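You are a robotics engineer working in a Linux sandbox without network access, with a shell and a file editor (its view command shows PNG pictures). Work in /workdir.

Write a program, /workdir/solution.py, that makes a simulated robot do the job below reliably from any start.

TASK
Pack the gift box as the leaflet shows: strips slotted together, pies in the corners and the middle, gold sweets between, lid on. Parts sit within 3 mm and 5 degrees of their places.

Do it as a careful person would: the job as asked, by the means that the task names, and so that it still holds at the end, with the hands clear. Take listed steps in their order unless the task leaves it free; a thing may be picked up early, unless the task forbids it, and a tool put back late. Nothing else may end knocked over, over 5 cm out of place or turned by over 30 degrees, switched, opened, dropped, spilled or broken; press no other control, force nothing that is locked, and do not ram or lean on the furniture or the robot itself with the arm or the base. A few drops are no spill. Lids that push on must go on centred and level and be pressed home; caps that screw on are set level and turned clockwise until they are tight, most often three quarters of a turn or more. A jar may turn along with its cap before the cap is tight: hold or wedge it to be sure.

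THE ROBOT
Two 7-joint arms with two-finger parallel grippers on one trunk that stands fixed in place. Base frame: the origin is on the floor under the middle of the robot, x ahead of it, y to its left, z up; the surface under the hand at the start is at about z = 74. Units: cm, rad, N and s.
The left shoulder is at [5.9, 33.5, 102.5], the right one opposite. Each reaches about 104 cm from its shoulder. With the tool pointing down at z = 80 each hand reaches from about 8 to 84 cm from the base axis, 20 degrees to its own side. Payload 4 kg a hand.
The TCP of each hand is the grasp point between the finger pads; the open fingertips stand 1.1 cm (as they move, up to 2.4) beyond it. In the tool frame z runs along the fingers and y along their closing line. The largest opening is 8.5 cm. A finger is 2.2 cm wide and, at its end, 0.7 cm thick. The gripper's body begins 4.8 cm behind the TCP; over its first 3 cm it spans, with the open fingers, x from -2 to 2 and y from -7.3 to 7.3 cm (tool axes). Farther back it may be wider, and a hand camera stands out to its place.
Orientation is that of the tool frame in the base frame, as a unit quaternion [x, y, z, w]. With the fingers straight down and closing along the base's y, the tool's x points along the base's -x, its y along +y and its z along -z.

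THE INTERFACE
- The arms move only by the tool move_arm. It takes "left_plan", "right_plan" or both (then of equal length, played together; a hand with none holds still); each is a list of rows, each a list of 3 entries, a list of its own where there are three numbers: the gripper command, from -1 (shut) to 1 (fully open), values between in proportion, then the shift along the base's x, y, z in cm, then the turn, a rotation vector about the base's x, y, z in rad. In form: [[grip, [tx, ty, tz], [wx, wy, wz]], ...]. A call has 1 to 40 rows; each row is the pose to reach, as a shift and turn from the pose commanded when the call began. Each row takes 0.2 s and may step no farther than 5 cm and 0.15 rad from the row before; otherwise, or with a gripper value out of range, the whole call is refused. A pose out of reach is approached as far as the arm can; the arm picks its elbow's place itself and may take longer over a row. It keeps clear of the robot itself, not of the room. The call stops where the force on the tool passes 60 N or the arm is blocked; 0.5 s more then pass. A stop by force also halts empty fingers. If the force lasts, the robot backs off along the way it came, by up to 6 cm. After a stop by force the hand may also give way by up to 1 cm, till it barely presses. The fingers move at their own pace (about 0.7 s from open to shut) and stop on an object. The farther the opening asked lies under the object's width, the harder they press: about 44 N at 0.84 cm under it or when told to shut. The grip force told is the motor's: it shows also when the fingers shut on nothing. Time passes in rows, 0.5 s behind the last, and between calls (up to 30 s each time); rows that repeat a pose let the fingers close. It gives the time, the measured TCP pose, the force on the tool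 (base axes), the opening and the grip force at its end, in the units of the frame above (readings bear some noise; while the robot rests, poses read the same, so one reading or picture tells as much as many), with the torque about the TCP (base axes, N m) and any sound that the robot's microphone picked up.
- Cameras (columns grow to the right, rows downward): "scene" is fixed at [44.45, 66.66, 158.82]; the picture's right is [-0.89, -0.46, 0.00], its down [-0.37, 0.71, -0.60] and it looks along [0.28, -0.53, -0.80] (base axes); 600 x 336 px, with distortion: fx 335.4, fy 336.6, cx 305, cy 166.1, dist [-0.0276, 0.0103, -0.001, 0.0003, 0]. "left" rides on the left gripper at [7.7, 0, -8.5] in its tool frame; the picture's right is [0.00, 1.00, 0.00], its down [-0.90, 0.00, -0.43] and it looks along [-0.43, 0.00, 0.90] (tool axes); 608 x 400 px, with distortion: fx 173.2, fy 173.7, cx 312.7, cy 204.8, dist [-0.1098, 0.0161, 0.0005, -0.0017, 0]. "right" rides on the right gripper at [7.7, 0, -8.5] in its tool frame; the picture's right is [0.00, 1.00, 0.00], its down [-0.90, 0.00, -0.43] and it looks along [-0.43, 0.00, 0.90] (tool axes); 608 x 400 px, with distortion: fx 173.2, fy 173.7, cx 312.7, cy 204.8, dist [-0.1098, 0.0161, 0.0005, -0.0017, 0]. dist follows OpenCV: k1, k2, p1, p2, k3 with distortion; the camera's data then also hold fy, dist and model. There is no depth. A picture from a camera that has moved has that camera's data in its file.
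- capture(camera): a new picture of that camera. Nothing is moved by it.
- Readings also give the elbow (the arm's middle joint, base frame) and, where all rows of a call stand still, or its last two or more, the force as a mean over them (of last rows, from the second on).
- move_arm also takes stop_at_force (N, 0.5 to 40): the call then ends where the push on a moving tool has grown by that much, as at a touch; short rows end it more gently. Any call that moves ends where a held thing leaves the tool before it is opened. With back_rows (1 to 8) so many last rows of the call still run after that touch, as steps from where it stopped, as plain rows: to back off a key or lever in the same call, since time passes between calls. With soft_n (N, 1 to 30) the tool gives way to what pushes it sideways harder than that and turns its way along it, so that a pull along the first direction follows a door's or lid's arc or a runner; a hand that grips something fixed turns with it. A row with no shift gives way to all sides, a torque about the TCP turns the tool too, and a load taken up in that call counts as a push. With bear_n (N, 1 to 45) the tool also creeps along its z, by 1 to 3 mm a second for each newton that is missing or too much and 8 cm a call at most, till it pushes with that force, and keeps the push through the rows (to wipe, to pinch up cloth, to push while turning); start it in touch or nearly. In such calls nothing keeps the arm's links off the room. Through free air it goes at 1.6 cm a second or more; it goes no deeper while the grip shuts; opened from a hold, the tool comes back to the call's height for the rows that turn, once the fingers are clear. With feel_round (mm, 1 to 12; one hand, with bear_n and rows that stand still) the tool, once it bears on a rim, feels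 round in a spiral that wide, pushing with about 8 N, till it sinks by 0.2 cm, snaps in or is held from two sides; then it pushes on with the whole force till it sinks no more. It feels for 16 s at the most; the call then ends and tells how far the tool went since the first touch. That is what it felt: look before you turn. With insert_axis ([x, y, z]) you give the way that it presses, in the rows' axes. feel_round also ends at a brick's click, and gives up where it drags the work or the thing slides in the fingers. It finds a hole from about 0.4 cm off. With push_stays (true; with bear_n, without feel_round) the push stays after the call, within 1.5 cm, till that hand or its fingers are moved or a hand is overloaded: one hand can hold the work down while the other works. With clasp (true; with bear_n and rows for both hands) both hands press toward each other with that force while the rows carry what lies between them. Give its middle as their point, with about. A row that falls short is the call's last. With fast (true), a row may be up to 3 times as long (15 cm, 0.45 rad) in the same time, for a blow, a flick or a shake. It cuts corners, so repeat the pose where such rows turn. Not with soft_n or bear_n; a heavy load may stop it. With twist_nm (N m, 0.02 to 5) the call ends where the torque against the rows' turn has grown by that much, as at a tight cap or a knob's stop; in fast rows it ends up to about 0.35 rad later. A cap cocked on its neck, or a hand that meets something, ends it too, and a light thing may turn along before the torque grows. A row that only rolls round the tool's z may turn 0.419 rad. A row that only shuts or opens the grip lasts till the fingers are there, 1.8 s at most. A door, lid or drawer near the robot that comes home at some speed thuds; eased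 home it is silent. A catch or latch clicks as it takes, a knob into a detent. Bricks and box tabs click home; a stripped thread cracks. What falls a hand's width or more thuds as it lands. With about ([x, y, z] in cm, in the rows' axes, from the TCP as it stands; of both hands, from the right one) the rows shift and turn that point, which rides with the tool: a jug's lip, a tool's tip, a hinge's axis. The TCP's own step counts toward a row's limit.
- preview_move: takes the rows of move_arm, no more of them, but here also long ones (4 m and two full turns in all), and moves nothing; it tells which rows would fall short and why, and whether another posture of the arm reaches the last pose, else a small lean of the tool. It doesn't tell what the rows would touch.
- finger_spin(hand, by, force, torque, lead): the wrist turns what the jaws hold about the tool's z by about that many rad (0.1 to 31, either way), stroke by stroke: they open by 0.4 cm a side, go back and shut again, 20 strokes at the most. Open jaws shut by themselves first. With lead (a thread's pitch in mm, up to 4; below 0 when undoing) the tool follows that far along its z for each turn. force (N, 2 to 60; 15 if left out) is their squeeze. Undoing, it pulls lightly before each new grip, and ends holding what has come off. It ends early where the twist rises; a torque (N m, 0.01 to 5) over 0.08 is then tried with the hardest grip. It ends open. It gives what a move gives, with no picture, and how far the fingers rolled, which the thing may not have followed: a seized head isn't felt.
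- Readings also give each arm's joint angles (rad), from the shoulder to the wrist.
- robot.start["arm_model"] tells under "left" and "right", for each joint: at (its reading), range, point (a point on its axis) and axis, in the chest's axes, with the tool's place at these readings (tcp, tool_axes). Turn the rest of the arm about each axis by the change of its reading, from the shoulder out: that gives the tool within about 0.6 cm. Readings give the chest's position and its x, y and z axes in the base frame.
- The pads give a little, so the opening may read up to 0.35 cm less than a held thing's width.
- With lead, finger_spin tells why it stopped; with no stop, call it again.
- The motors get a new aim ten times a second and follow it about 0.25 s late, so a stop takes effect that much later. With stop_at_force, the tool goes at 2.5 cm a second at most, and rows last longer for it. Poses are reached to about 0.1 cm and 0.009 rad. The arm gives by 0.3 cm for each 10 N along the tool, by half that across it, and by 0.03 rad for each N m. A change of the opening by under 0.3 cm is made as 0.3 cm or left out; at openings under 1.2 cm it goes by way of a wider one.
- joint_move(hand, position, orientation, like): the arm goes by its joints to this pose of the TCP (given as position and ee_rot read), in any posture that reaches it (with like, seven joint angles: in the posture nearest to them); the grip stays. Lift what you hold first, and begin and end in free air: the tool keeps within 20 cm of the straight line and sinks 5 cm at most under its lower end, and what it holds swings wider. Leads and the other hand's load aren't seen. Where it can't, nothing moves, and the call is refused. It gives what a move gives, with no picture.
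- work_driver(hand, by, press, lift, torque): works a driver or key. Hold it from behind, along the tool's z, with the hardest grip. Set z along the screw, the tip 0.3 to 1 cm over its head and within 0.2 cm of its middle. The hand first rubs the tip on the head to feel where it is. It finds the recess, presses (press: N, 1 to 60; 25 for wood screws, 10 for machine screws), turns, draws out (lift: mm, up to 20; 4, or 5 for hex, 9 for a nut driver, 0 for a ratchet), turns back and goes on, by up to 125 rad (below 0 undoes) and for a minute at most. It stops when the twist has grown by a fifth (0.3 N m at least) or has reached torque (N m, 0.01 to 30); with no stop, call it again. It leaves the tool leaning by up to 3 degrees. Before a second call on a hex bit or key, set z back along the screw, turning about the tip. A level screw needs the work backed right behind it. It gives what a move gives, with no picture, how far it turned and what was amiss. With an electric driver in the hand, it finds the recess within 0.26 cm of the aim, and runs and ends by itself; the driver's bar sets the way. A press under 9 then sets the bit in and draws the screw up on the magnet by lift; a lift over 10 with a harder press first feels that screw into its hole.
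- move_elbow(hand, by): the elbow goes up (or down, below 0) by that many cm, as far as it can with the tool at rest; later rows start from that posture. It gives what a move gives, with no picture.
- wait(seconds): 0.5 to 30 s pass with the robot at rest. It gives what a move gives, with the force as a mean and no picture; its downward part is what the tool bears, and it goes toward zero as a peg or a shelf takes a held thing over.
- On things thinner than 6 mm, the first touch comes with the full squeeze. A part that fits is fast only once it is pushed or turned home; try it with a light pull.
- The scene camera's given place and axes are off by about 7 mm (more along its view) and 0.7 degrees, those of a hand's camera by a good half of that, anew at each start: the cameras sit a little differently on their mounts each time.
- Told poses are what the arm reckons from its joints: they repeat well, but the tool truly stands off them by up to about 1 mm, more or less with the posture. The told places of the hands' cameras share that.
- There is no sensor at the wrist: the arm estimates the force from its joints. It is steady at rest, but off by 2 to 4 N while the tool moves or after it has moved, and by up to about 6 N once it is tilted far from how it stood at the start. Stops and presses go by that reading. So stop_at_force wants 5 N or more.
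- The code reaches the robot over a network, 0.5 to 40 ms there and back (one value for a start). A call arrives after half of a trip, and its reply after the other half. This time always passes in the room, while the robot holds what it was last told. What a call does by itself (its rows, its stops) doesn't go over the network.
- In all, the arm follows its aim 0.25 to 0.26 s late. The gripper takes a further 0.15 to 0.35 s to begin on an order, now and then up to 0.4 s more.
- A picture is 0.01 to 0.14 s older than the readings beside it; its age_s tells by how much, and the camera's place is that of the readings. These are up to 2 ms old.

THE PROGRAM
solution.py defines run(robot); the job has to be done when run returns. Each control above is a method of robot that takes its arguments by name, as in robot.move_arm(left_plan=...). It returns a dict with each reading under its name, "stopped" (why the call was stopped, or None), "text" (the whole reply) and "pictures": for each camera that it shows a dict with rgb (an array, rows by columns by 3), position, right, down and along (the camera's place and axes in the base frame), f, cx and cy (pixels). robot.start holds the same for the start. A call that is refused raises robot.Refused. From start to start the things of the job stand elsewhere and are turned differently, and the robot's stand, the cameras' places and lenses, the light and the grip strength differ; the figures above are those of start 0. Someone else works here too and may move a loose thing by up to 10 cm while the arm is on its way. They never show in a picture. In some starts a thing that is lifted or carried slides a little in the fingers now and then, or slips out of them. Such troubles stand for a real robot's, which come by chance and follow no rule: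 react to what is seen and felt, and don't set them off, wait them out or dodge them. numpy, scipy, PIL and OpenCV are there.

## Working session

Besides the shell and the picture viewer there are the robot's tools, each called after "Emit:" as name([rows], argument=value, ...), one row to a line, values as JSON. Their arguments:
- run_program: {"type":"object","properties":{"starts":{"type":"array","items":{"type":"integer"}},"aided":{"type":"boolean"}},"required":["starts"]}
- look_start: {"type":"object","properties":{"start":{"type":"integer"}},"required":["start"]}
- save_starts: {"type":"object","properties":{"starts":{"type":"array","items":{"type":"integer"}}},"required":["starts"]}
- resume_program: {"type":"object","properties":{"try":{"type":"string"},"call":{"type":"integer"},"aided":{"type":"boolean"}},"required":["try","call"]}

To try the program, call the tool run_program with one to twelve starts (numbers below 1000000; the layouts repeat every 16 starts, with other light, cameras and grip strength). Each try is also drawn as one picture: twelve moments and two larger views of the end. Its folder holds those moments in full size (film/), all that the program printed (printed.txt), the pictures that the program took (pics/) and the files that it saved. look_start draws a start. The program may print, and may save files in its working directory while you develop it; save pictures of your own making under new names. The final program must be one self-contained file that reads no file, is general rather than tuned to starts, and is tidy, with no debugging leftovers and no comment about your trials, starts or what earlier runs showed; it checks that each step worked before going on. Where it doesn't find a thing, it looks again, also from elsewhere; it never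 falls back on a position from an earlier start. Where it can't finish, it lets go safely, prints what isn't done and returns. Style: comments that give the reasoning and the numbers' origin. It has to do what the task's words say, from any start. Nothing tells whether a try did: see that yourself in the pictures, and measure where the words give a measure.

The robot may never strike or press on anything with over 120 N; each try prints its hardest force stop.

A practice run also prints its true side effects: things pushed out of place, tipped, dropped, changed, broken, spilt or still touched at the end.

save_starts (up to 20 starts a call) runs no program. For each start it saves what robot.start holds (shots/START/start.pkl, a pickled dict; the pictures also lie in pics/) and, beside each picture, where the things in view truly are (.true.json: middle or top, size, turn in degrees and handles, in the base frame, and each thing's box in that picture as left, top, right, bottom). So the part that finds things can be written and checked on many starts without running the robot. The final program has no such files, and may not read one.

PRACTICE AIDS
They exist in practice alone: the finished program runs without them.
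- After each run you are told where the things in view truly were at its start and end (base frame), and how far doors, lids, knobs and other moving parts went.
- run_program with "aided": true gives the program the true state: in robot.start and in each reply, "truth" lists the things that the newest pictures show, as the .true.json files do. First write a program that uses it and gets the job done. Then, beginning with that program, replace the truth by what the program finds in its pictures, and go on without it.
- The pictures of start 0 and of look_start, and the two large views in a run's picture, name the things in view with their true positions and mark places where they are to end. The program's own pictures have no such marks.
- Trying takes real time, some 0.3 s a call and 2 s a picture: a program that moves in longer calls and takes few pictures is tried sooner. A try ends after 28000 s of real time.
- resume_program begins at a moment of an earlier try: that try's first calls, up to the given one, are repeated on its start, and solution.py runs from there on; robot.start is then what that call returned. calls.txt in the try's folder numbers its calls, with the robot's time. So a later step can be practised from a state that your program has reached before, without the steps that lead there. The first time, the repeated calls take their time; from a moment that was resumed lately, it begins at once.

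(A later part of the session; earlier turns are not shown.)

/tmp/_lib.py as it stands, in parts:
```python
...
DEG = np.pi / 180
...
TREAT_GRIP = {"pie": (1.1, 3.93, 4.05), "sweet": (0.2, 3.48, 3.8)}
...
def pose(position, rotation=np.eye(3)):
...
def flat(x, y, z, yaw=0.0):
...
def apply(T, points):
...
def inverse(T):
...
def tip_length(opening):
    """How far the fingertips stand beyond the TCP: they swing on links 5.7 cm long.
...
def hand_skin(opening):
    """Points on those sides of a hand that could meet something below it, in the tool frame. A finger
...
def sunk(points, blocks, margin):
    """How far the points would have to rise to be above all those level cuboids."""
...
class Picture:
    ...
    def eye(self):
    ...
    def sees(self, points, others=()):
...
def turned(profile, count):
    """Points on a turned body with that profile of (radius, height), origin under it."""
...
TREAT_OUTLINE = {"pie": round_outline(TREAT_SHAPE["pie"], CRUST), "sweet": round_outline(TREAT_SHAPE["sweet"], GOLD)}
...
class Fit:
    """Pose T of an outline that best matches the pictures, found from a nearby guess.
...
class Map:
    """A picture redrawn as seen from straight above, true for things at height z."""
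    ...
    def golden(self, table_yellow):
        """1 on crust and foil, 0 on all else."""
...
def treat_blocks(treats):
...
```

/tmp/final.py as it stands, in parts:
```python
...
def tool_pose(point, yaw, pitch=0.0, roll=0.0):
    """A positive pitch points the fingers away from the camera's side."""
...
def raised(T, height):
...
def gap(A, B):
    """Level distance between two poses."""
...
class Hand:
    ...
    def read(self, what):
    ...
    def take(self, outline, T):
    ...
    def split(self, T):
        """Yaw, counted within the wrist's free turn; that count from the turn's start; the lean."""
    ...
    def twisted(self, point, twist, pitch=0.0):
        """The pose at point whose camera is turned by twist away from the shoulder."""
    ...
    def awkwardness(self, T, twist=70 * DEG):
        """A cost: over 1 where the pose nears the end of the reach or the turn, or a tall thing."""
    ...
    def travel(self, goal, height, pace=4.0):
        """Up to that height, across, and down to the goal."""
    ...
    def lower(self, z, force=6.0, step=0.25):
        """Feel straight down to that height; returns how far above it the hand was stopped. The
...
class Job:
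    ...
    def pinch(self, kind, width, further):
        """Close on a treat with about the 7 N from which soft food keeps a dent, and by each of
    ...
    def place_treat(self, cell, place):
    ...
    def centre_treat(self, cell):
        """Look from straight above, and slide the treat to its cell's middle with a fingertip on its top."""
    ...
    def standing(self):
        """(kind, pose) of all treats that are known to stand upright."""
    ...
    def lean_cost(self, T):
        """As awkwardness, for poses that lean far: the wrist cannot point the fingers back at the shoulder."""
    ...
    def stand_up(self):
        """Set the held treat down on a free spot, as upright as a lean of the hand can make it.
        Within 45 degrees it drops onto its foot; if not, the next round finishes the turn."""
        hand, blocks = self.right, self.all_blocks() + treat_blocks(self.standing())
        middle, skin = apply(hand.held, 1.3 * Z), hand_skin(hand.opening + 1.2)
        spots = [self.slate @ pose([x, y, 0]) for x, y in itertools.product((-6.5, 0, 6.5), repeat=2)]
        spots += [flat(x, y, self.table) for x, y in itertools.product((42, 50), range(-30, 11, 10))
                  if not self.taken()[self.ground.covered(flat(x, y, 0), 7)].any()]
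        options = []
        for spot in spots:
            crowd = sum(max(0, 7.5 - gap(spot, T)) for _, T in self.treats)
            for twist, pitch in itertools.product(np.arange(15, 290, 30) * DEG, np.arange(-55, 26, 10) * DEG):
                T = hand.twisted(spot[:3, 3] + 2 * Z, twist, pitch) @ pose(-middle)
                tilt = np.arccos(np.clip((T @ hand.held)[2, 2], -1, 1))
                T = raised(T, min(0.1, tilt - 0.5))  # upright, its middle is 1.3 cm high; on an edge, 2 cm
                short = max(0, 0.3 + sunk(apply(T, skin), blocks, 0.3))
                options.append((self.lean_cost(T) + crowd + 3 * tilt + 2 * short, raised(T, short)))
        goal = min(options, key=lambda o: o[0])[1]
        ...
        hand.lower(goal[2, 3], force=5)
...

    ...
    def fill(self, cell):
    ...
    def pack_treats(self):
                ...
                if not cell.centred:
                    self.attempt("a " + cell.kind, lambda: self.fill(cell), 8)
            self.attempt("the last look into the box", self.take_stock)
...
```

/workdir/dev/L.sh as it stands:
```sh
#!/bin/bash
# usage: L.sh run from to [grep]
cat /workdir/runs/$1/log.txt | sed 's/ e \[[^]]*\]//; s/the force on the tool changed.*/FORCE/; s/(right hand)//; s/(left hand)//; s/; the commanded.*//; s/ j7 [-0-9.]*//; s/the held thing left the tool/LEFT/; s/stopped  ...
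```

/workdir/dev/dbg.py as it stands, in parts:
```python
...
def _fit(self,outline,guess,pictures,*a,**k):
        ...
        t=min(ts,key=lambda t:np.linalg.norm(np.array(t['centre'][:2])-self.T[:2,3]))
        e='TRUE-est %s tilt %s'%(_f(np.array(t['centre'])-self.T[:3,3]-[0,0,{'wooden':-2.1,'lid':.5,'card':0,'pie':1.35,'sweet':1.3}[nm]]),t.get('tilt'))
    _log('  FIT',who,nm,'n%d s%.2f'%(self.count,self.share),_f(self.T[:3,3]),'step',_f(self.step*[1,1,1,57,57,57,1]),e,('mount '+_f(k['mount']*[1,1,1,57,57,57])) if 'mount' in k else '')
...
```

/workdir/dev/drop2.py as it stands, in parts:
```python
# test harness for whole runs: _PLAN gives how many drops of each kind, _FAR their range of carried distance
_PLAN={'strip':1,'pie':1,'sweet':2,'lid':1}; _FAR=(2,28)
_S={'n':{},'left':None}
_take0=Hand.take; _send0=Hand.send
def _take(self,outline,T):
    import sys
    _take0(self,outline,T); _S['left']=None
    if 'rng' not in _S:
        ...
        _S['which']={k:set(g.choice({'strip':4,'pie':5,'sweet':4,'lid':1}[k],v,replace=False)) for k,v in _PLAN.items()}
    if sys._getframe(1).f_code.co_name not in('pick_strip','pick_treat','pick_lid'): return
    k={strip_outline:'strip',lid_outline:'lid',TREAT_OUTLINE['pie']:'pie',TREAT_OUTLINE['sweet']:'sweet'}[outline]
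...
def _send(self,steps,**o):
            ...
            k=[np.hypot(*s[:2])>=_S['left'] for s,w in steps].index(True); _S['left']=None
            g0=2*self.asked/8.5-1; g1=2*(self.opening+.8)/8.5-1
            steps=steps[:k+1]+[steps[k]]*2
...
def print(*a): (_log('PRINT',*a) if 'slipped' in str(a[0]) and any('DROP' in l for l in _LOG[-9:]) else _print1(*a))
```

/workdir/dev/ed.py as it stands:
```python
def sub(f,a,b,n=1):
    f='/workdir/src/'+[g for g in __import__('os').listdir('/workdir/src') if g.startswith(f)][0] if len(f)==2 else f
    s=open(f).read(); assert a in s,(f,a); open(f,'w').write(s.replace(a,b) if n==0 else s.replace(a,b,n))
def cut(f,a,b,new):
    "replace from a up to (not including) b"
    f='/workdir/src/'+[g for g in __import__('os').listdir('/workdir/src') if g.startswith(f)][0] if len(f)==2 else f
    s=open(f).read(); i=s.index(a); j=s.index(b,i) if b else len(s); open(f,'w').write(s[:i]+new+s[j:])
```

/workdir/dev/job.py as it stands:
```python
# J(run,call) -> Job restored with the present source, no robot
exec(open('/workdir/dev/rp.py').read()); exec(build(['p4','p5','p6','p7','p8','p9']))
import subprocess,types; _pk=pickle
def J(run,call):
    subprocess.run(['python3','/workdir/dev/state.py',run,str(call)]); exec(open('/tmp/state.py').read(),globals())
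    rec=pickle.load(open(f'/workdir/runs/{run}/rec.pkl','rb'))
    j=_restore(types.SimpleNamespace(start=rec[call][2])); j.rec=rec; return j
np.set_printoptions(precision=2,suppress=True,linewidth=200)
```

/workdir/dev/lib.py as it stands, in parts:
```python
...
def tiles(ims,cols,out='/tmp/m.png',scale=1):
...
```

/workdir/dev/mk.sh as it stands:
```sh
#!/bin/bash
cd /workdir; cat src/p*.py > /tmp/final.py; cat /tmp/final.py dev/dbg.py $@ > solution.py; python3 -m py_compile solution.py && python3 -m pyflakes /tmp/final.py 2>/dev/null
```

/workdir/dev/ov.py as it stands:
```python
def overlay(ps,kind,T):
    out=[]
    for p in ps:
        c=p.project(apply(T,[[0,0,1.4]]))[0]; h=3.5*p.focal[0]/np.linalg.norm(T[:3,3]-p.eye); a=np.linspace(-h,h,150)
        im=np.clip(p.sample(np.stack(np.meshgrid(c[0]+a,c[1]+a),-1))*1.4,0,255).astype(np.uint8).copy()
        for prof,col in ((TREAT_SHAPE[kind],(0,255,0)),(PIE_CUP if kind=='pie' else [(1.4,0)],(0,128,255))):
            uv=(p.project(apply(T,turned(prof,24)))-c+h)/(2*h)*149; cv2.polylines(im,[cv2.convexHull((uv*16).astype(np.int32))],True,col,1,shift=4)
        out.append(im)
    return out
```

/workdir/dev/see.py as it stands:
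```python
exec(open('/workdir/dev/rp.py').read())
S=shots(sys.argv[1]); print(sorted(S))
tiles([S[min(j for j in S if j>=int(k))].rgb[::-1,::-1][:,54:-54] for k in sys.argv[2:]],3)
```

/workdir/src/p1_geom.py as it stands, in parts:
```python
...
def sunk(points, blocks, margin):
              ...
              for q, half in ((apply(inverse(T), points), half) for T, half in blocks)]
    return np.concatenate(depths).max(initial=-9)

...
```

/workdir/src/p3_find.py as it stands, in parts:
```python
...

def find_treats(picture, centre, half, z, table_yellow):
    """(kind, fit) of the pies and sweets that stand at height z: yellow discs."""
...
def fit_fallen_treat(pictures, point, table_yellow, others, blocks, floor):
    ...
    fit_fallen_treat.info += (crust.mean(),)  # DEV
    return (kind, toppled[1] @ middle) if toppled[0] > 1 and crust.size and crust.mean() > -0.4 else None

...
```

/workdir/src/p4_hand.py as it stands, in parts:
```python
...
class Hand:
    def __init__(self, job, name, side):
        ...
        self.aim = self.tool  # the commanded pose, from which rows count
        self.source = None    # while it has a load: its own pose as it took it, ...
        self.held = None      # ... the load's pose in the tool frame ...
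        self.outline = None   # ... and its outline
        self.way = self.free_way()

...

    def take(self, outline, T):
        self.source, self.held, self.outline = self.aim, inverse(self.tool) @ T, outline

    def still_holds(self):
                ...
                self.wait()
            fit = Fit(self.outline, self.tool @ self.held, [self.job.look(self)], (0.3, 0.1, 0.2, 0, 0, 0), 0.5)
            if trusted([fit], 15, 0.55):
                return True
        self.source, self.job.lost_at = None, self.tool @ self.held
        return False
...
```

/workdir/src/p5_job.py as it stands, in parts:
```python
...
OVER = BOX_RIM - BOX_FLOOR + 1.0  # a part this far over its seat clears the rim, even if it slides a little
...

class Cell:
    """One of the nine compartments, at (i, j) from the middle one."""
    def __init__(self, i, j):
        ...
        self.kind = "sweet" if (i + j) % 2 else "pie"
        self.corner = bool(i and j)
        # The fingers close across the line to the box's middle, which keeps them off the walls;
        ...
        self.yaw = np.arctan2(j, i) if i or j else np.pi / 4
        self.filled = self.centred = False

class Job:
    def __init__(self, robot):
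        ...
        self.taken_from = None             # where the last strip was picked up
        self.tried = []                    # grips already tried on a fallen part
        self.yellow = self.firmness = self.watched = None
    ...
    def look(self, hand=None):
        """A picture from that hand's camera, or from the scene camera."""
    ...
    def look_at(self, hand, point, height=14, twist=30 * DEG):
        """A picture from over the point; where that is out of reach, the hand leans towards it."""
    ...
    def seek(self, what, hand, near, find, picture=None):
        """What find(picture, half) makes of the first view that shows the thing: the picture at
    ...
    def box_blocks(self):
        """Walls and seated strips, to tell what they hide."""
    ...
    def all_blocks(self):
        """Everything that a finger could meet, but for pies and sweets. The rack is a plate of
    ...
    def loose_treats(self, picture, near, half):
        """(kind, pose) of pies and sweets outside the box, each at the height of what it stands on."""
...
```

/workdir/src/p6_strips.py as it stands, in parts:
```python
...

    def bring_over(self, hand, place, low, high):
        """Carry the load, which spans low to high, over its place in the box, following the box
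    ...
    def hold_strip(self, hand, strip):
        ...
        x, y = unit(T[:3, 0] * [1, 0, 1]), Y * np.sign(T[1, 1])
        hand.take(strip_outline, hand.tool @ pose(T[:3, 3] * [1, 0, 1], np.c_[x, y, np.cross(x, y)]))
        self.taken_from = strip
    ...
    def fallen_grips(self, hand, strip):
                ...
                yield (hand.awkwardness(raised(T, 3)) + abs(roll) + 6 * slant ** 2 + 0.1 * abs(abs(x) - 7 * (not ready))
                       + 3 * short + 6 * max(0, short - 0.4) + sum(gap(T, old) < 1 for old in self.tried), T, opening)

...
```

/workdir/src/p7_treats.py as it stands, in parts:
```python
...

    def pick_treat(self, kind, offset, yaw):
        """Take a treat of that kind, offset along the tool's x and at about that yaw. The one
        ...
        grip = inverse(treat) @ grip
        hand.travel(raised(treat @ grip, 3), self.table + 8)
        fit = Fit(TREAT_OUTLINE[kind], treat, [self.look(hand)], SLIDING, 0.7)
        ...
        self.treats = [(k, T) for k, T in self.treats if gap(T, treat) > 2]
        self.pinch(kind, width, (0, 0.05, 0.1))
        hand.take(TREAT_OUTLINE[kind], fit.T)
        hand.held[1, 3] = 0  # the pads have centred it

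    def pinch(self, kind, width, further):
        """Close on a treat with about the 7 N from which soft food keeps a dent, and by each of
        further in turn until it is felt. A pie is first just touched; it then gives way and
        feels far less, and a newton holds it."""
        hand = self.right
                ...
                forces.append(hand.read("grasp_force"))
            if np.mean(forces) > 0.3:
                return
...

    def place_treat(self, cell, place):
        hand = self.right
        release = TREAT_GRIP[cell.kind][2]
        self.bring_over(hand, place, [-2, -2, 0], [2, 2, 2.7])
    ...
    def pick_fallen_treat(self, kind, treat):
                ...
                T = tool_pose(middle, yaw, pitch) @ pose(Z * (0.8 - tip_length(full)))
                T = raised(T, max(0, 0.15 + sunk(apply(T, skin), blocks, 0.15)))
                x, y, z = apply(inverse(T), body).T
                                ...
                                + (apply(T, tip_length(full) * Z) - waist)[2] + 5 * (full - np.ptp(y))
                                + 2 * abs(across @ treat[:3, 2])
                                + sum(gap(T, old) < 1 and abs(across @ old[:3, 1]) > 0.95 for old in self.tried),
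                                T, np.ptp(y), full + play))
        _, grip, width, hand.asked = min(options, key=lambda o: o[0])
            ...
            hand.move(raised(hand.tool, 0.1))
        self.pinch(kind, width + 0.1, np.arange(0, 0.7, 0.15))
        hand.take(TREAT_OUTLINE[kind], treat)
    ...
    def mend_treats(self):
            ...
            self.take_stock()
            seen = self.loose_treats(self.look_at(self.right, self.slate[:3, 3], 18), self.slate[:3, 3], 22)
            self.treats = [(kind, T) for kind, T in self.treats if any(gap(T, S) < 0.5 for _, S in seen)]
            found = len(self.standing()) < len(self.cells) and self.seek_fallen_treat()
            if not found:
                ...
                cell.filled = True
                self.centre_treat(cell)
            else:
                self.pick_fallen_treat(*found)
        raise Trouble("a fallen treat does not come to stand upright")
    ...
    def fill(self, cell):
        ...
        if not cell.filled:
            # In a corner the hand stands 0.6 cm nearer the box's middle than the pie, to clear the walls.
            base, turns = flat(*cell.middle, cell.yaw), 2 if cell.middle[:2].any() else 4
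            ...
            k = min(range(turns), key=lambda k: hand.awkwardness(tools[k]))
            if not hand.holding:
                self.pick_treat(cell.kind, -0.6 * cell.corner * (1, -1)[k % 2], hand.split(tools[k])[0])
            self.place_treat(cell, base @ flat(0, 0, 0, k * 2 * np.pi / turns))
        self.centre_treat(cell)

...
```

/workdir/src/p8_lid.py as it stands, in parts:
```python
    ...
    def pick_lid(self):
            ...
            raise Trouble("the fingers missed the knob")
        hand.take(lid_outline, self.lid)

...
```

```bash
cd /workdir && python3 - <<'E'
exec(open('dev/ed.py').read())
sub('p3','''def find_treats(picture''','''def treat_at(picture, point, table_yellow):
    """Whether a treat's top is at that point. It then fills over 0.85 of the view there, and under
    0.5 if it lies 3 cm lower."""
    m = Map(picture, point, 1.3, point[2], 0.1)
    return m.golden(table_yellow).sum() > 0.6 * m.valid.sum()


def find_treats(picture''')
cut('p4','''            fit = Fit(self.outline''','''        self.source, self.job.lost_at''','''            if treat_at(self.job.look(self), apply(self.tool @ self.held, 2 * Z), self.job.yellow[self.name]):
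                return True
''')
sub('p4','''        self.held = None      # ... the load's pose in the tool frame ...
        self.outline = None   # ... and its outline
''','''        self.held = None      # ... and the load's pose in the tool frame
''')
sub('p4','its own pose as it took it, ...','its own pose as it took it ...')
sub('p4','''    def take(self, outline, T):
        self.source, self.held, self.outline = self.aim, inverse(self.tool) @ T, outline
''','''    def take(self, T):
        self.source, self.held = self.aim, inverse(self.tool) @ T
''')
sub('p6','take(strip_outline, ','take(',0); sub('p7','take(TREAT_OUTLINE[kind], ','take(',0); sub('p8','take(lid_outline, ','take(',0)
cut('p7','''    def pick_treat''','''        hand.travel(raised(treat @ grip, 3), self.table + 8)''','''    def choose_treat(self, kind):
        """The treat of that kind that is nearest to the box, so that it passes over few others."""
        near = min((T for k, T in self.treats if k == kind), key=lambda T: gap(T, self.box), default=self.slate)

        def find(picture, half):
            found = self.loose_treats(picture, near[:3, 3], half - 5)
            if any(k == kind for k, _ in found):
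                # Those that this picture cannot show are taken to stand where they did.
                self.treats = found + [(k, T) for k, T in self.treats if all(gap(T, S) > 3 for _, S in found) and not (
                    gap(T, near) < half - 9 and picture.sees(apply(T, turned([(2, 2)], 6))).all())]
                return [T for k, T in found if k == kind]

        return min(self.seek("a " + kind, self.right, near[:3, 3], find), key=lambda T: gap(T, near))

    def treat_grips(self, treat, cell):
        """(cost, tool pose, place in the box) of ways to take a treat that also suit its cell."""
        hand, (tips, width, _) = self.right, TREAT_GRIP[cell.kind]
        others, skin = [T for _, T in self.treats if T is not treat], hand_skin(hand.asked)
        blocks = [b for b in self.all_blocks() if sunk([treat[:3, 3]], [b], 7) > 0.2]
        fingers = list(itertools.product((-0.7, 0.7), (-3.1, 3.1), (0.7, 2.2)))
        for pitch, offset in itertools.product(np.arange(-27, 28, 3) * DEG, cell.places):
            height = max(tips, 0.15 + 1.1 * abs(np.sin(pitch)))
            back = pose([-offset, 0, -tip_length(width)])
            over = [(raised(self.box @ place @ tool_pose(height * Z, 0, pitch) @ back, OVER), place) for place in cell.places[offset]]
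            end, place = min(over, key=lambda o: hand.awkwardness(o[0]))
            cost, end_twist = hand.awkwardness(end) + 2 * abs(pitch), hand.split(end)[1]
            for twist in np.arange(10, 290, 10) * DEG:
                T = hand.twisted(treat[:3, 3] + height * Z, twist, pitch) @ back
                room = min((np.linalg.norm(apply(T, fingers)[:, :2] - S[:2, 3], axis=1).min() for S in others), default=9)
                short = max(0, sunk(apply(T, skin), blocks, 0.3))
                yield cost + hand.awkwardness(raised(T, 3.5), end_twist) + 3 * max(0, 3 - room) + 5 * short, T, place

    def pick_treat(self, cell):
        hand, kind = self.right, cell.kind
        treat = self.choose_treat(kind)
        hand.asked = 4.9
        _, grip, cell.place = min(self.treat_grips(treat, cell), key=lambda o: o[0] + self.failures(o[1]))
        self.tried.append(grip)
        treat = flat(*treat[:3, 3], hand.split(grip)[0])
        grip = inverse(treat) @ grip
''')
sub('p7','self.pinch(kind, width, (0, 0.05, 0.1))','self.pinch(kind, TREAT_GRIP[kind][1], (0, 0.05, 0.1))')
sub('p7','''        hand.held[1, 3] = 0  # the pads have centred it
''','''        hand.held[1, 3] = 0  # the pads have centred it
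        self.tried = []
''')
sub('p7','''    def place_treat(self, cell, place):
        hand = self.right
''','''    def place_treat(self, cell):
        hand, place = self.right, cell.place
''')
cut('p7','''            # In a corner the hand stands''','''        self.centre_treat(cell)

    def pack_treats''','''            if not hand.holding:
                self.pick_treat(cell)
            self.place_treat(cell)
''')
cut('p5','''        self.corner = bool''','''        self.filled = self''','''        # The fingers close across the line to the box's middle, which keeps them off the walls; in the
        # middle cell along a diagonal, where there is most room. In a corner they also stand 0.6 cm
        # nearer the middle than the pie. The places are listed by that offset along the tool's x.
        yaws = np.arctan2(j, i) + np.array([0, np.pi]) if i or j else np.arange(1, 8, 2) * np.pi / 4
        places = [flat(*self.middle, yaw) for yaw in yaws]
        self.places = {-0.6: places[:1], 0.6: places[1:]} if i and j else {0.0: places}
        self.place = None  # the one that suits the grip on its treat
''')
sub('p5','# grips already tried on a fallen part','# grips that have failed on the part at hand')
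sub('p6','''    def bring_over(''','''    def failures(self, grip):
        """How often a grip like this one has failed already."""
        return sum(gap(grip, old) < 1.5 and abs(grip[:3, 1] @ old[:3, 1]) > 0.9 for old in self.tried)

    def bring_over(''')
sub('p6','sum(gap(T, old) < 1 for old in self.tried)','self.failures(T)')
sub('p7','''                                + 2 * abs(across @ treat[:3, 2])
                                + sum(gap(T, old) < 1 and abs(across @ old[:3, 1]) > 0.95 for old in self.tried),
                                T, np.ptp(y), full + play))''','''                                + 2 * abs(across @ treat[:3, 2]) + self.failures(T), T, np.ptp(y), full + play))''')
sub('p1','return np.concatenate(depths).max(initial=-9)','return np.concatenate(depths + [[-9]]).max()')
E
dev/mk.sh; python3 - <<'E'
exec(open('/workdir/dev/job.py').read())
j=J('036_start70',535); h=j.right; h.asked=4.9
j.cells=[Cell(i,k) for i,k in ((1, 1), (1, -1), (-1, 1), (-1, -1), (0, 0),(1, 0), (0, 1), (0, -1), (-1, 0))]
print([(k,T[:3,3]) for k,T in j.treats], j.slate[:3,3], j.box[:3,3])
for c in j.cells[::2]+j.cells[5:6]:
  for _,T in j.treats[:3]:
    t0=time.time(); cost,G,pl=min(j.treat_grips(T,c),key=lambda o:o[0]); tr=flat(*T[:3,3],h.split(G)[0]); E=j.box@pl@inverse(tr)@G
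    print(c.middle[:2],T[:2,3],'%.2f'%cost,np.degrees(h.split(G)[1]).round(),np.degrees(h.split(G)[2]).round(),'end',np.degrees(h.split(E)[1]).round(),apply(inverse(j.box),E[:3,3]),'%.1fs'%(time.time()-t0))
E
```

```text
Traceback (most recent call last):
  File "<stdin>", line 2, in <module>
  File "<string>", line 7, in J
  File "<string>", line 5, in _restore
  File "<string>", line 256, in __init__
  File "<string>", line 43, in __init__
  File "<string>", line 58, in tool
  File "<string>", line 54, in read
KeyError: 'left_position'
```

```bash
cd /workdir && python3 - <<'E'
exec(open('/workdir/dev/job.py').read())
j=J('036_start70',536); h=j.right; h.asked=4.9
print([(k,T[:3,3].round(1).tolist()) for k,T in j.treats], j.slate[:3,3], j.box[:3,3])
for c in j.cells[::2]:
  for _,T in j.treats[:3]:
    t0=time.time(); cost,G,pl=min(j.treat_grips(T,c),key=lambda o:o[0]); tr=flat(*T[:3,3],h.split(G)[0]); E=j.box@pl@inverse(tr)@G
    print(c.middle[:2],T[:2,3],'%.2f'%cost,np.degrees(h.split(G)[1]).round(),np.degrees(h.split(G)[2]).round(),'end',np.degrees(h.split(E)[1]).round(),apply(inverse(j.box),E[:3,3]),'%.1fs'%(time.time()-t0))
E
W=125 dev/L.sh 036_start67 311 400 | grep -v 'w8.50' | sed 's/ F \[[^]]*\]//' | head -24; K=380 python3 dev/ft.py runs/036_start67 -a -s | cut -c1-250;  W=125 dev/L.sh 036_start70 305 322 | grep -v 'w8.50' | sed 's/ F \[[^]]*\]//' | head -14
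```

```text
[('sweet', [54.3, -3.7, 74.0])] [ 66.89 -11.38  74.77] [47.63 11.29 78.17]
[5.63 5.63] [54.33 -3.68] 0.19 180.0 [0. 0. 0.] end 178.0 [ 5.21  5.21 -0.34] 3.4s
[-5.63  5.63] [54.33 -3.68] 0.02 81.0 [0. 0. 0.] end 81.0 [-5.21  5.21 -0.34] 3.4s
[0. 0.] [54.33 -3.68] 0.03 90.0 [0. 0. 0.] end 87.0 [-0.    0.   -0.34] 1.9s
[0.   5.63] [54.33 -3.68] 0.93 145.0 [-0. 15.  0.] end 224.0 [-0.    5.03 -1.03] 1.8s
[-5.63  0.  ] [54.33 -3.68] 0.65 145.0 [-0. 15.  0.] end 121.0 [-6.23 -0.   -1.03] 1.8s
PRINT a pie: the right arm was stopped: it fell short
>> mend_treats #311
>> take_stock #311
  FIT treat_in pie n60 s1.00 [61.26,8.98,74.48] step [-0.03,-0.06,,0.,-0.04] E [-0.06,-0.08,0.07] tilt 0 
  FIT treat_in pie n55 s0.92 [61.46,-2.14,74.48] step [-0.08,0.09,,0.,-0.13] E [-0.06,-0.06,0.07] tilt 0 
PRINT   pie 0/0 e0.1
  INFO [8.92,8.97,2.91,74.74] [49.4,9.1,75.9]
>> centre_treat #340
  FIT treat_in pie n58 s0.97 [49.36,9.12,74.48] step [-0.65,0.31,,0.,-0.18] E [0.04,-0.02,0.07] tilt 0 
   #343 t474 r 13 [4.34,0.25,-1.03] -> [49.45,9.12,81.94] w0.00/0.00 g25.8 
   #344 t476 r 2 [-0.02,0.,-1.7] -> [49.35,9.08,80.22] w0.00/0.00 g26.1 
   #345 t477 r 4 [0.,0.01,-0.79] -> [49.36,9.14,79.54] w0.00/0.00 g26.0 
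   #346 t480 r 10 [0.79,-0.36,-0.02] -> [50.04,8.85,79.47] w0.00/0.00 g26.3 
   #347 t482 r 4 [0.,0.,2.5] -> [50.07,8.84,81.94] w0.00/0.00 g26.1 
  FIT treat_in pie n54 s0.90 [49.88,8.97,74.48] step [-0.2,0.16,,0.,-0.2] E [-0.08,-0.07,0.07] tilt 0 
   #350 t484 r 3 [0.,-4.87,-1.02] -> [49.86,8.99,81.95] w0.00/0.00 g26.0 
   #351 t485 r 2 [0.01,-0.01,-1.7] -> [49.91,8.97,80.15] w0.00/0.00 g26.5 
   #352 t487 r 4 [-0.01,-0.,-0.77] -> [49.85,8.98,79.51] w0.00/0.00 g25.7 
   #353 t488 r 6 [0.34,-0.24,-0.02] -> [50.18,8.72,79.48] w0.00/0.00 g26.1 
   #354 t490 r 4 [0.,0.,2.5] -> [50.23,8.72,82.] w0.00/0.00 g26.5 
  FIT treat_in pie n57 s0.95 [49.98,8.87,74.48] step [-0.08,0.05,,0.,-0.16] E [-0.08,-0.07,0.07] tilt 0 
>> take_stock #356
  FIT treat_in pie n60 s1.00 [61.26,9.06,74.48] step [-0.02,-0.06,,0.,-0.03] E [-0.06,-0.16,0.07] tilt 0 
  FIT treat_in pie n60 s1.00 [61.44,-2.06,74.48] step [-0.08,0.09,,0.,-0.11] E [-0.04,-0.14,0.07] tilt 0 
67 #380 sweet tilt 0 spots 0.71/0.5 0.23/4.4 0.15/47.4 | n3 [1.3, 1.6, 28.9, 75.4, 0.3] pie est 29 err [-0.92, 0.84, 0.56]
   #307 t449 r 13 [-2.79,-2.83,-6.01] -> [60.49,-18.22,81.95] w4.90/4.92 g0.0 
   #308 t450 r 1 [0.,0.01,-0.83] -> [60.49,-18.17,81.13] w4.90/4.92 g0.0 
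  FIT pick_treat pie n60 s1.00 [60.48,-18.17,74.77] step [0.03,-0.01,,0.,0.02] E [0.02,-0.03,0.08] tilt 0 
   #310 t450 r 1 [-0.01,0.02,-0.4] -> [60.48,-18.17,80.76] w4.90/4.92 g0.1 
   #311 t452 r 7 [-0.,-0.,-2.61] -> [60.52,-18.18,78.09] w4.90/4.92 g0.0 
   #312 t454 r 1 [0.,0.,0.] -> [60.53,-18.18,78.09] w3.88/3.92 g0.1 
   #313 t455 r 1 [0.,0.,0.] -> [60.53,-18.18,78.12] w3.68/3.68 g1.0 
>> place_treat #316
   #317 t459 r 3 [0.,0.,4.37] -> [60.48,-18.14,82.54] w3.68/3.64 g0.1 @ 3 : LEFT
  INHAND little pie [-0.03,1.22,6.34] tilt 0 turn 55.0
  FIT still_holds pie n2 s0.04 [60.48,-18.04,79.15] step [0.02,-0.07,-0.06,,-0.02] E [-0.88,-0.96,-4.3] tilt 0 
PRINT a pie: it has slipped out of the fingers
   #322 t463 r 1 [0.,0.,0.] -> [60.48,-18.14,82.54] w4.04/4.04 g0.1 
```

```bash
cd /workdir && cp dev/ft.py /tmp/ft2.py && cat >> /tmp/ft2.py <<'E'
print(sp, t['centre'], ty, [ (p.i,p.eye.round(1).tolist()) for p in g])
maps = [Map(p, sp, 6, sp[2], 0.08, blocks=j.box_blocks() + treat_blocks(oth)) for p in g]
print([m.golden(ty + 0.5)[m.valid & (np.linalg.norm(m.points - sp, axis=2) < 1.2)].mean() for m in maps])
ims=[m.rgb*1.3 for m in maps]+[m.valid*255 for m in maps]+[m.golden(ty+.5)*255 for m in maps]
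tiles(ims,9)
E
K=380 python3 /tmp/ft2.py runs/036_start67 -a 2>&1 | cut -c1-400
```

```text
67 #380 sweet tilt 0 spots 0.71/0.5 0.23/4.4 0.15/47.4 | n3 [1.3, 1.6, 28.9, 75.4, 0.3] pie est 29 err [-0.92, 0.84, 0.56]
[ 71.58654741 -13.318721    78.48056901] [74.3, -15.8, 76.1] 0.1348815 [(376, [68.5, -16.9, 93.2]), (378, [56.8, -7.1, 92.3]), (380, [76.6, -10.6, 92.3])]
[np.float32(0.0), np.float32(0.49220458), np.float32(0.0)]
```

View /tmp/m.png

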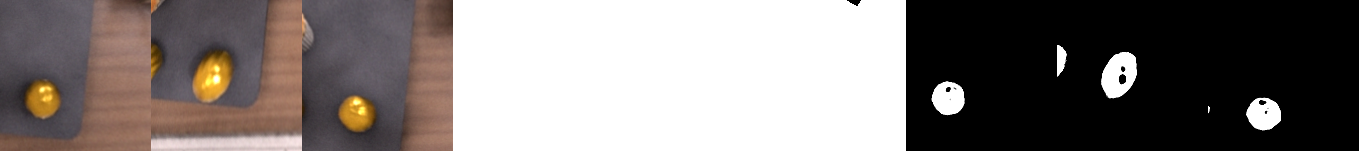

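```bash
cd /workdir && python3 - <<'E'
exec(open('dev/ed.py').read())
sub('p3','toppled[0] > 1 and crust.size and crust.mean() > -0.4','toppled[0] > 2.2 and crust.size and crust.mean() > -0.7')
cut('p7','''                # Those that this picture cannot''','''                return [T for k, T in found''','''                self.treats = found + [(k, T) for k, T in self.treats if out_of_view(T, picture, near, half - 5)
                                       and all(gap(T, S) > 3 for _, S in found)]
''')
sub('p5','''class Cell:''','''def out_of_view(treat, picture, centre, half):
    """Whether a search that far round centre could have missed that treat."""
    return gap(treat, centre) > half - 4 or not picture.sees(apply(treat, turned([(2, 2)], 6))).all()


class Cell:''')
cut('p7','''            seen = self.loose_treats(self.look_at''','''            found = len(self.standing())''','''            picture = self.look_at(self.right, self.slate[:3, 3], 18)
            seen = self.loose_treats(picture, self.slate[:3, 3], 22)
            self.treats = [(kind, T) for kind, T in self.treats
                           if any(gap(T, S) < 0.5 for _, S in seen) or out_of_view(T, picture, self.slate, 18)]
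''')
E
dev/mk.sh; for r in "150 162" "333 344" "376 392"; do W=100 dev/L.sh 036_start65 $r | grep -v -E 'w8.50|FIT' | tail -n +2; done; python3 dev/see.py 036_start65 139 329 419 > /dev/null
```

```text
   #151 t212 r 1 [0.,0.01,-0.5] -> [63.85,-3.95,82.1] w5.17/5.23 g0.1 F [0.1,1.1,1.7] 
   #152 t215 r 12 [-0.,-0.,-2.99] -> [63.78,-3.89,79.13] w5.17/5.23 g0.0 F [-0.7,-1.2,3.] 
   #153 t216 r 1 [0.,0.,0.] -> [63.79,-3.9,79.12] w3.97/4.03 g0.1 F [-0.7,-1.3,3.] 
   #154 t217 r 1 [0.,0.,0.] -> [63.9,-3.89,79.2] w3.77/3.77 g0.7 F [-0.8,-1.4,2.] 
   #158 t222 r 5 [0.,0.,4.] -> [63.88,-3.85,83.19] w3.77/3.72 g0.1 F [-0.4,-1.2,-1.4] 
  INHAND little pie [-0.36,-0.08,6.76] tilt 123 turn -162.0
PRINT a pie: it has slipped out of the fingers
   #334 t444 r 13 [-0.,-0.,-3.01] -> [65.52,-3.44,79.25] w4.46/4.49 g0.0 F [0.6,-2.3,0.9] 
   #335 t445 r 1 [0.,0.,0.] -> [65.59,-3.4,79.24] w3.03/3.07 g0.0 F [1.1,-2.,2.2] 
   #336 t446 r 1 [0.,0.,0.] -> [65.59,-3.4,79.27] w2.83/2.81 g0.0 F [1.1,-2.,2.8] 
   #340 t451 r 5 [0.,0.,4.] -> [65.55,-3.41,83.28] w2.83/2.76 g0.0 F [-0.5,-1.1,1.2] 
  INHAND little pie [0.03,0.35,6.95] tilt 80 turn 49.0
PRINT a pie: it has slipped out of the fingers
   #377 t497 r 1 [0.,0.,0.] -> [65.8,-3.52,79.21] w3.06/3.05 g0.0 F [0.1,0.,3.] 
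   #378 t498 r 1 [0.,0.,0.] -> [65.8,-3.52,79.21] w2.86/3.05 g0.2 F [0.,0.,3.] 
   #382 t502 r 1 [0.,0.,0.] -> [65.8,-3.52,79.21] w3.51/3.53 g0.1 F [0.1,-0.1,3.] 
   #383 t503 r 1 [0.,0.,0.] -> [65.8,-3.52,79.21] w2.91/2.93 g0.1 F [0.1,0.,3.1] 
   #384 t504 r 1 [0.,0.,0.] -> [65.8,-3.51,79.26] w2.71/2.69 g0.9 F [0.4,-0.9,2.1] 
   #388 t509 r 5 [0.,0.,4.] -> [65.77,-3.55,83.26] w2.71/2.64 g0.1 F [-2.2,-1.6,-1.5] 
  INHAND little pie [-0.05,-0.02,6.93] tilt 80 turn 35.0
PRINT a pie: it has slipped out of the fingers
```

View /tmp/m.png

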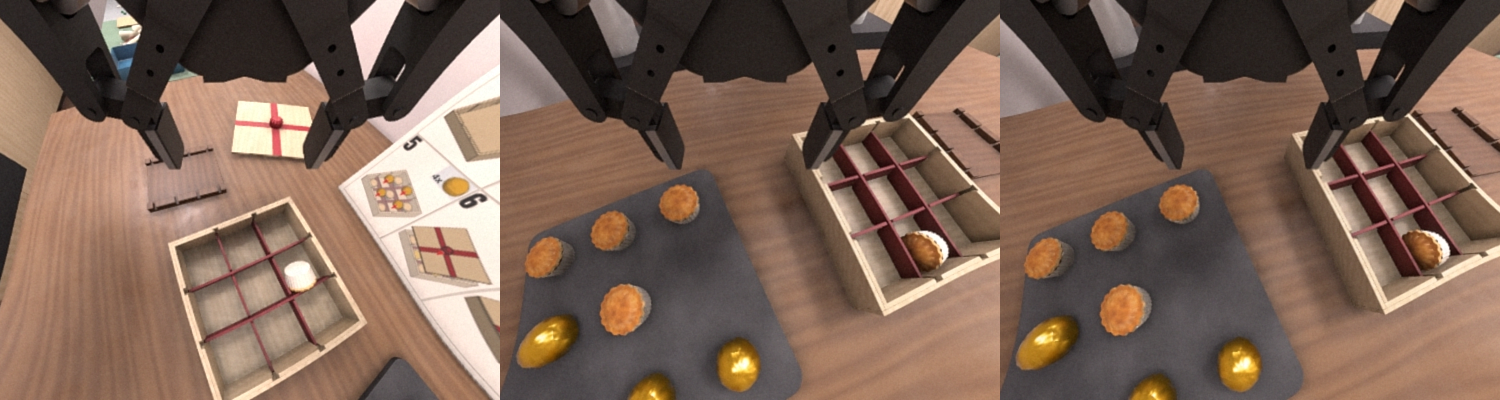

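```bash
cd /workdir && for r in runs/01[3-9]* runs/02[0-3]*; do echo "$r: $(grep -h -i -E 'side effects|broken' $r/*.txt | head -2 | cut -c1-150) | $(tail -n 60 $r/solution.py | grep -E '^ *for .* in .*\(.*[0-9]\.' | tail -1 | cut -c1-150)"; done; head -c 900 runs/018_start3/printed.txt; head -c 900 runs/020_start3/printed.txt
```

```text
runs/013_start3:  | 
runs/014_start3:  | 
runs/015_start3:  | 
runs/015_start5:  | 
runs/016_start3:  |     for k,(tips,asks,drop,off) in enumerate([(1.2,[3.42],1.1,.5),(1.2,[4.0,3.4],1.1,.5),(0.9,[3.4],1.4,.5),(0.9,[4.0,3.4],1.4,.5),(1.2,[3.4],1.1,0),(1
runs/017_start3:  | 
runs/018_start3:  |     for k,(pre,n) in enumerate([(4.9,6),(4.0,6),(3.78,6),(4.9,6)]):
runs/019_start3:  |     for k,(pre,n) in enumerate([(4.9,6),(4.0,6),(3.78,6),(4.9,6)]):
runs/020_start3:  | 
runs/021_start3:  | 
runs/022_start5:  | 
runs/023_start5:  | 
runs/023_start7:  | 
['stopped', 'text', 'every row is in reach', 'truth', 'pictures']
Traceback (most recent call last):
  File "solution.py", line 1264, in run
    try: _run(_R)
         ~~~~^^^^
  File "solution.py", line 1292, in _exp
    for j in range(9): time.sleep(.06); S.append(sample())
                                                 ~~~~~~^^
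  File "solution.py", line 1281, in sample
    r=raw.capture(camera='scene'); return r['time'],r['right_grip_width'],r['right_grasp_force']
                                          ~^^^^^^^^
KeyError: 'time'

calls 6 real 12
4.1 [[3.6]] 3.65/1.8 3.67/1.6 3.60/2.5 3.12/10.2* 3.55/1.4 3.12/10.9*
4.9 [[3.6]] 3.52/2.3 3.65/1.1*L 3.65/0.1*L
4.3 [[3.85], [3.65]] 3.88/0.7>3.73/0.1*L 3.85/0.3>3.65/1.6 3.88/0.0>3.65/1.4 3.92/0.1>3.65/1.6 3.92/0.0>3.67/1.2 3.88/0.5>3.65/1.4 3.92/0.0>3.65/1.8 3.92/0.1>3.65/1.1 3.85/0.7>3.65/1.5 3.88/0.0>3.65/0.9 3.85/0.5>3.65/2.0 3.88/0.1>3.67/1.8 3.88/0.5>3.65/1.4 3.92/0.0>3.67/0.8 3.88/0.7>3.65/2.0 3.85/0.1>3.65/1.4 3.88/0.0>3.67/1.2 3.88/0.1>3.65/1.3 3.85/0.6>3.65/1.4 3.88/0.2>3.67/1.0
4.1 [[3.4, 3.52]] 3.65/1.5L 3.60/1.2*L 3.48/1.7 3.73/0.9L 3.48/2.3 3.52/0.8 3.48/1.6 3.48/2.0 3.67/1.2L 3.67/0.6L 3.52/2.1 3.48/2.4 3.48/1.7 3.67/1.0L 3.48/2.0 3.67/0.9L 3.65/1.8L 3.48/2.1 3.45/1.8 3.67/0.9L
4.1 [[3.52]] 3.60/1.0*L 3.52/2.2 3.60/1.8 3.52/1.4 3.55/1.7 3.55/2.2 3.60/1.3 3.52/2.0 3.52/1.6 3.60/2.1 3.55/3.2 3.60/1.4 3.55/1.7 3.60/1.6 3.52/1.8 3.55/3.1 3.60/2.0 3.55/0.8*L
calls 183 real 45
```

```bash
cd /workdir && python3 - <<'E'
exec(open('dev/ed.py').read())
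sub('p7','def pinch(self, kind, width, further):','def pinch(self, kind, width, further, least=0.3):')
sub('p7','''        further in turn until it is felt. A pie is first just touched; it then gives way and
        feels far less, and a newton holds it."""''','''        further in turn until at least that force is felt. A pie is first just touched; it then
        gives way and feels far less, and a newton holds it."""''')
sub('p7','np.mean(forces) > 0.3','np.mean(forces) > least')
sub('p7','self.pinch(kind, width + 0.1, np.arange(0, 0.7, 0.15))','self.pinch(kind, width + 0.1, np.arange(0, 0.9, 0.1), 1.0)')
sub('p7','max(0, 0.15 + sunk(apply(T, skin), blocks, 0.15))','max(0, 0.05 + sunk(apply(T, skin), blocks, 0.1))')
sub('dev/drop2.py','def _take(self,outline,T):','def _take(self,T):'); sub('dev/drop2.py','_take0(self,outline,T)','_take0(self,T)')
cut('dev/drop2.py','    if sys._getframe(1)','    n=_S','''    f=sys._getframe(1); f=f.f_back if f.f_code.co_name=='hold_strip' else f
    k={'pick_strip':'strip','pick_lid':'lid','pick_treat':f.f_locals.get('kind')}.get(f.f_code.co_name)
    if not k: return
''')
sub('dev/drop2.py','(self.opening+.8)','(self.opening+.6)')
E
python3 dev/state.py 036_start65 122; echo '_DROPS[:]=[None]; _run=_treats' > /tmp/x.py; dev/mk.sh /tmp/state.py dev/drop.py /tmp/x.py; sed -n '121,124p' runs/036_start65/calls.txt
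```

```text
121 170.4 s move_arm
122 171.9 s move_arm
123 174.2 s move_arm
124 174.2 s capture
```

Emit:
resume_program(try="036_start65", call=122, aided=true)

```text
start 65: the program ran to its end; ended at 539 s after 280 calls; force stops 0; side effects: none; picture: runs/037_start65/film.png
truly, at the start (base frame, cm): wooden gift box middle [59.3, -2.4, 76.1], turned -93.0 degrees; slotted card strip middle [50.3, 20.2, 75.7], turned -99.0 degrees; slotted card strip middle [53.8, 19.6, 75.7], turned -99.0 degrees; slotted card strip middle [57.4, 19.1, 75.7], turned -99.0 degrees; slotted card strip middle [61.0, 18.5, 75.7], turned -99.0 degrees; little pie middle [53.3, -24.4, 76.2], turned -84.0 degrees; foil wrapped sweet middle [61.9, -38.0, 76.1], turned -47.0 degrees; little pie middle [54.0, -31.6, 76.2], turned -10.0 degrees; foil wrapped sweet middle [67.6, -23.0, 76.1], turned 27.0 degrees; little pie middle [54.7, -38.7, 76.2], turned 64.0 degrees; foil wrapped sweet middle [68.3, -30.1, 76.1], turned 101.0 degrees; little pie middle [60.5, -23.7, 76.2], turned 138.0 degrees; foil wrapped sweet middle [69.1, -37.3, 76.1], turned 175.0 degrees; little pie middle [61.2, -30.9, 76.2], turned -148.0 degrees; gift box lid middle [78.0, 23.9, 75.5], turned -120.0 degrees; slate board middle [61.2, -30.9, 74.4], turned -84.0 degrees
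truly, at the end (base frame, cm): wooden gift box middle [59.0, -2.7, 76.1], turned -94.0 degrees; slotted card strip middle [61.7, -2.8, 75.6], turned -94.0 degrees; slotted card strip middle [56.2, -2.5, 75.6], turned -93.0 degrees; slotted card strip middle [58.8, -5.5, 75.6], turned 176.0 degrees; slotted card strip middle [59.1, 0.2, 75.6], turned 176.0 degrees; little pie middle [53.3, -24.4, 76.2], turned -84.0 degrees; foil wrapped sweet middle [61.9, -38.0, 76.1], turned -47.0 degrees; little pie middle [54.0, -31.6, 76.2], turned -10.0 degrees; little pie middle [54.7, -38.7, 76.2], turned 64.0 degrees; foil wrapped sweet middle [68.3, -30.1, 76.1], turned 101.0 degrees; little pie middle [65.0, 2.6, 75.9], turned -139.0 degrees; foil wrapped sweet middle [69.1, -37.3, 76.1], turned 175.0 degrees; little pie middle [61.2, -30.9, 76.2], turned -148.0 degrees; gift box lid middle [78.0, 23.9, 75.5], turned -120.0 degrees; strip rest middle [55.6, 19.3, 74.7], turned -98.0 degrees; slate board middle [61.2, -30.9, 74.4], turned -84.0 degrees
#24   pie box [5.0, -1.2, 2.5] tilt 122 est 121 err 0.10
#47 a pie: it has slipped out of the fingers
#75   pie box [-6.3, -5.0, 2.3] tilt 80 est 76 err 0.11
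#126 a pie: it has slipped out of the fingers
#153   pie box [-5.7, -5.5, 2.3] tilt 80 est 75 err 0.07
#198   pie box [-16.7, -8.8, 1.9] tilt 80 est 76 err 0.07
#213 a pie: it has slipped out of the fingers
#243   pie box [-18.5, -8.1, 1.4] tilt 0 est 0 err 0.08
calls 280 real 684
```

```bash
cd /workdir && for r in "29 47" "80 126" "158 172" "203 213"; do W=100 dev/L.sh 037_start65 $r | grep -v -E 'w8.50|FIT' | sed 's/ t[0-9]* r//; s/ 1 \[0.,0.,0.\] -> \[[^]]*\]//' | awk '!(/^ +#[0-9]+ w/ && / g0\.[0-2]/)'; done
```

```text
   #29 13 [-0.,-0.,-3.] -> [63.85,-3.91,79.06] w5.17/5.23 g0.1 F [0.4,0.1,1.8] 
   #31 w3.77/3.79 g1.1 F [0.4,0.1,1.8] 
   #36 w3.87/3.89 g0.7 F [0.5,0.1,1.9] 
   #37 w3.67/3.67 g1.5 F [0.4,0.1,2.] 
   #41 5 [0.,0.,4.] -> [63.88,-3.89,83.06] w3.67/3.67 g1.6 F [0.2,-2.3,-1.8] 
>> stand_up #41
   #42 2 [0.,0.,1.44] -> [63.88,-3.88,84.52] w3.67/3.67 g1.8 F [-0.2,0.,-0.5] 
   #43 21 [-23.28,-4.97,-0.] -> [51.21,-6.67,84.56] w3.67/3.60 g0.1 F [1.,1.4,2.6] @ 12 : LEF
  INHAND little pie [-3.58,-1.55,7.48] tilt 80 turn -129.0
PRINT a pie: it has slipped out of the fingers
>> mend_treats #47
>> take_stock #47
   #80 13 [-0.,-0.,-3.01] -> [52.7,-7.07,79.77] w4.30/4.27 g0.0 F [-1.2,-0.5,2.7] 
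   #82 w3.14/3.12 g0.4 F [-2.,-0.5,3.6] 
   #87 w3.24/3.24 g0.3 F [-1.9,-0.5,2.2] 
   #88 w3.04/2.95 g1.1 F [-1.5,-1.,3.9] @ 1 : LEFT
   #94 w2.94/2.88 g0.6 F [-2.1,-1.2,2.2] 
   #100 w2.84/2.81 g1.2 F [-1.8,0.3,2.9] 
   #106 w2.74/2.71 g0.6 F [-1.3,-0.1,2.4] 
   #117 w2.74/2.71 g1.0 F [-2.8,0.8,3.1] 
   #118 w2.54/2.45 g1.7 F [1.2,0.8,2.7] @ 1 : LEFT
   #122 5 [0.,0.,4.] -> [52.74,-7.06,83.94] w2.54/2.40 g0.1 F [-2.8,-0.7,0.6] 
  INHAND little pie [-3.08,0.04,7.02] tilt 80 turn -131.0
PRINT a pie: it has slipped out of the fingers
>> mend_treats #126
>> take_stock #126
   #158 1 [-0.01,0.01,-0.49] -> [52.79,-7.79,81.99] w3.75/3.79 g0.0 F [-0.4,-0.5,4.] 
   #159 13 [-0.,-0.,-3.01] -> [52.86,-7.88,79.02] w3.75/3.79 g0.1 F [-0.3,-2.,1.9] 
   #160 w2.94/2.95 g0.8 F [-1.5,-3.2,2.3] 
   #161 w2.74/2.71 g2.7 F [-1.5,-3.,2.3] 
   #165 5 [0.,0.,4.] -> [52.69,-7.8,82.9] w2.74/2.76 g2.8 F [-0.1,-1.4,0.7] 
>> stand_up #165
   #166 2 [0.,0.,1.56] -> [52.69,-7.77,84.47] w2.74/2.76 g2.6 F [-1.3,-0.5,1.] 
   #167 7 [-10.95,-2.52,0.01] -> [41.81,-10.31,84.5] w2.74/2.76 g2.7 F [0.8,-2.,-1.1] 
   #168 2 [-0.,-0.,-2.7] -> [41.78,-10.31,81.82] w2.74/2.76 g2.4 F [-1.,-1.,0.4] 
   #169 13 [-0.,-0.,-3.01] -> [41.79,-10.32,78.79] w2.74/2.76 g2.3 F [-0.6,-0.8,1.7] 
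   #171 5 [0.,0.,5.] -> [41.8,-10.34,83.83] w3.96/4.01 g0.0 F [-0.1,-2.4,3.1] 
>> take_stock #171
   #203 13 [-0.,-0.,-3.] -> [42.88,-10.49,77.43] w5.00/5.04 g0.1 F [-0.6,-2.7,0.4] 
   #204 w3.85/3.84 g0.8 F [1.1,-2.3,-0.5] 
   #205 w3.65/3.65 g1.9 F [1.2,-2.4,0.] 
   #209 5 [0.,0.,4.] -> [42.81,-10.47,81.54] w3.65/3.55 g0.1 F [-0.9,-1.9,-1.9] @ 5 : LEFT
  INHAND little pie [-1.15,-0.73,6.66] tilt 0 turn -135.0
PRINT a pie: it has slipped out of the fingers
```

```bash
cd /workdir && python3 - <<'E'
exec(open('dev/ed.py').read())
sub('p7','''                options.append((self.lean_cost(T) + crowd + 3 * tilt + 2 * short, raised(T, short)))''',
'''                way = 0.02 * gap(T, hand.aim) + 0.4 * abs(twist - hand.split(hand.aim)[1])  # such a grip may not last
                options.append((self.lean_cost(T) + crowd + way + 3 * tilt + 2 * short, raised(T, short)))''')
sub('p7','lambda: self.fill(cell), 8)','lambda: self.fill(cell), 12)')
sub('dev/drop2.py','_FAR=(2,28)','_FAR=(2,21)')
sub('dev/drop2.py',"'sweet':2","'sweet':1")
E
dev/mk.sh dev/drop2.py
```

```text
(no output)
```

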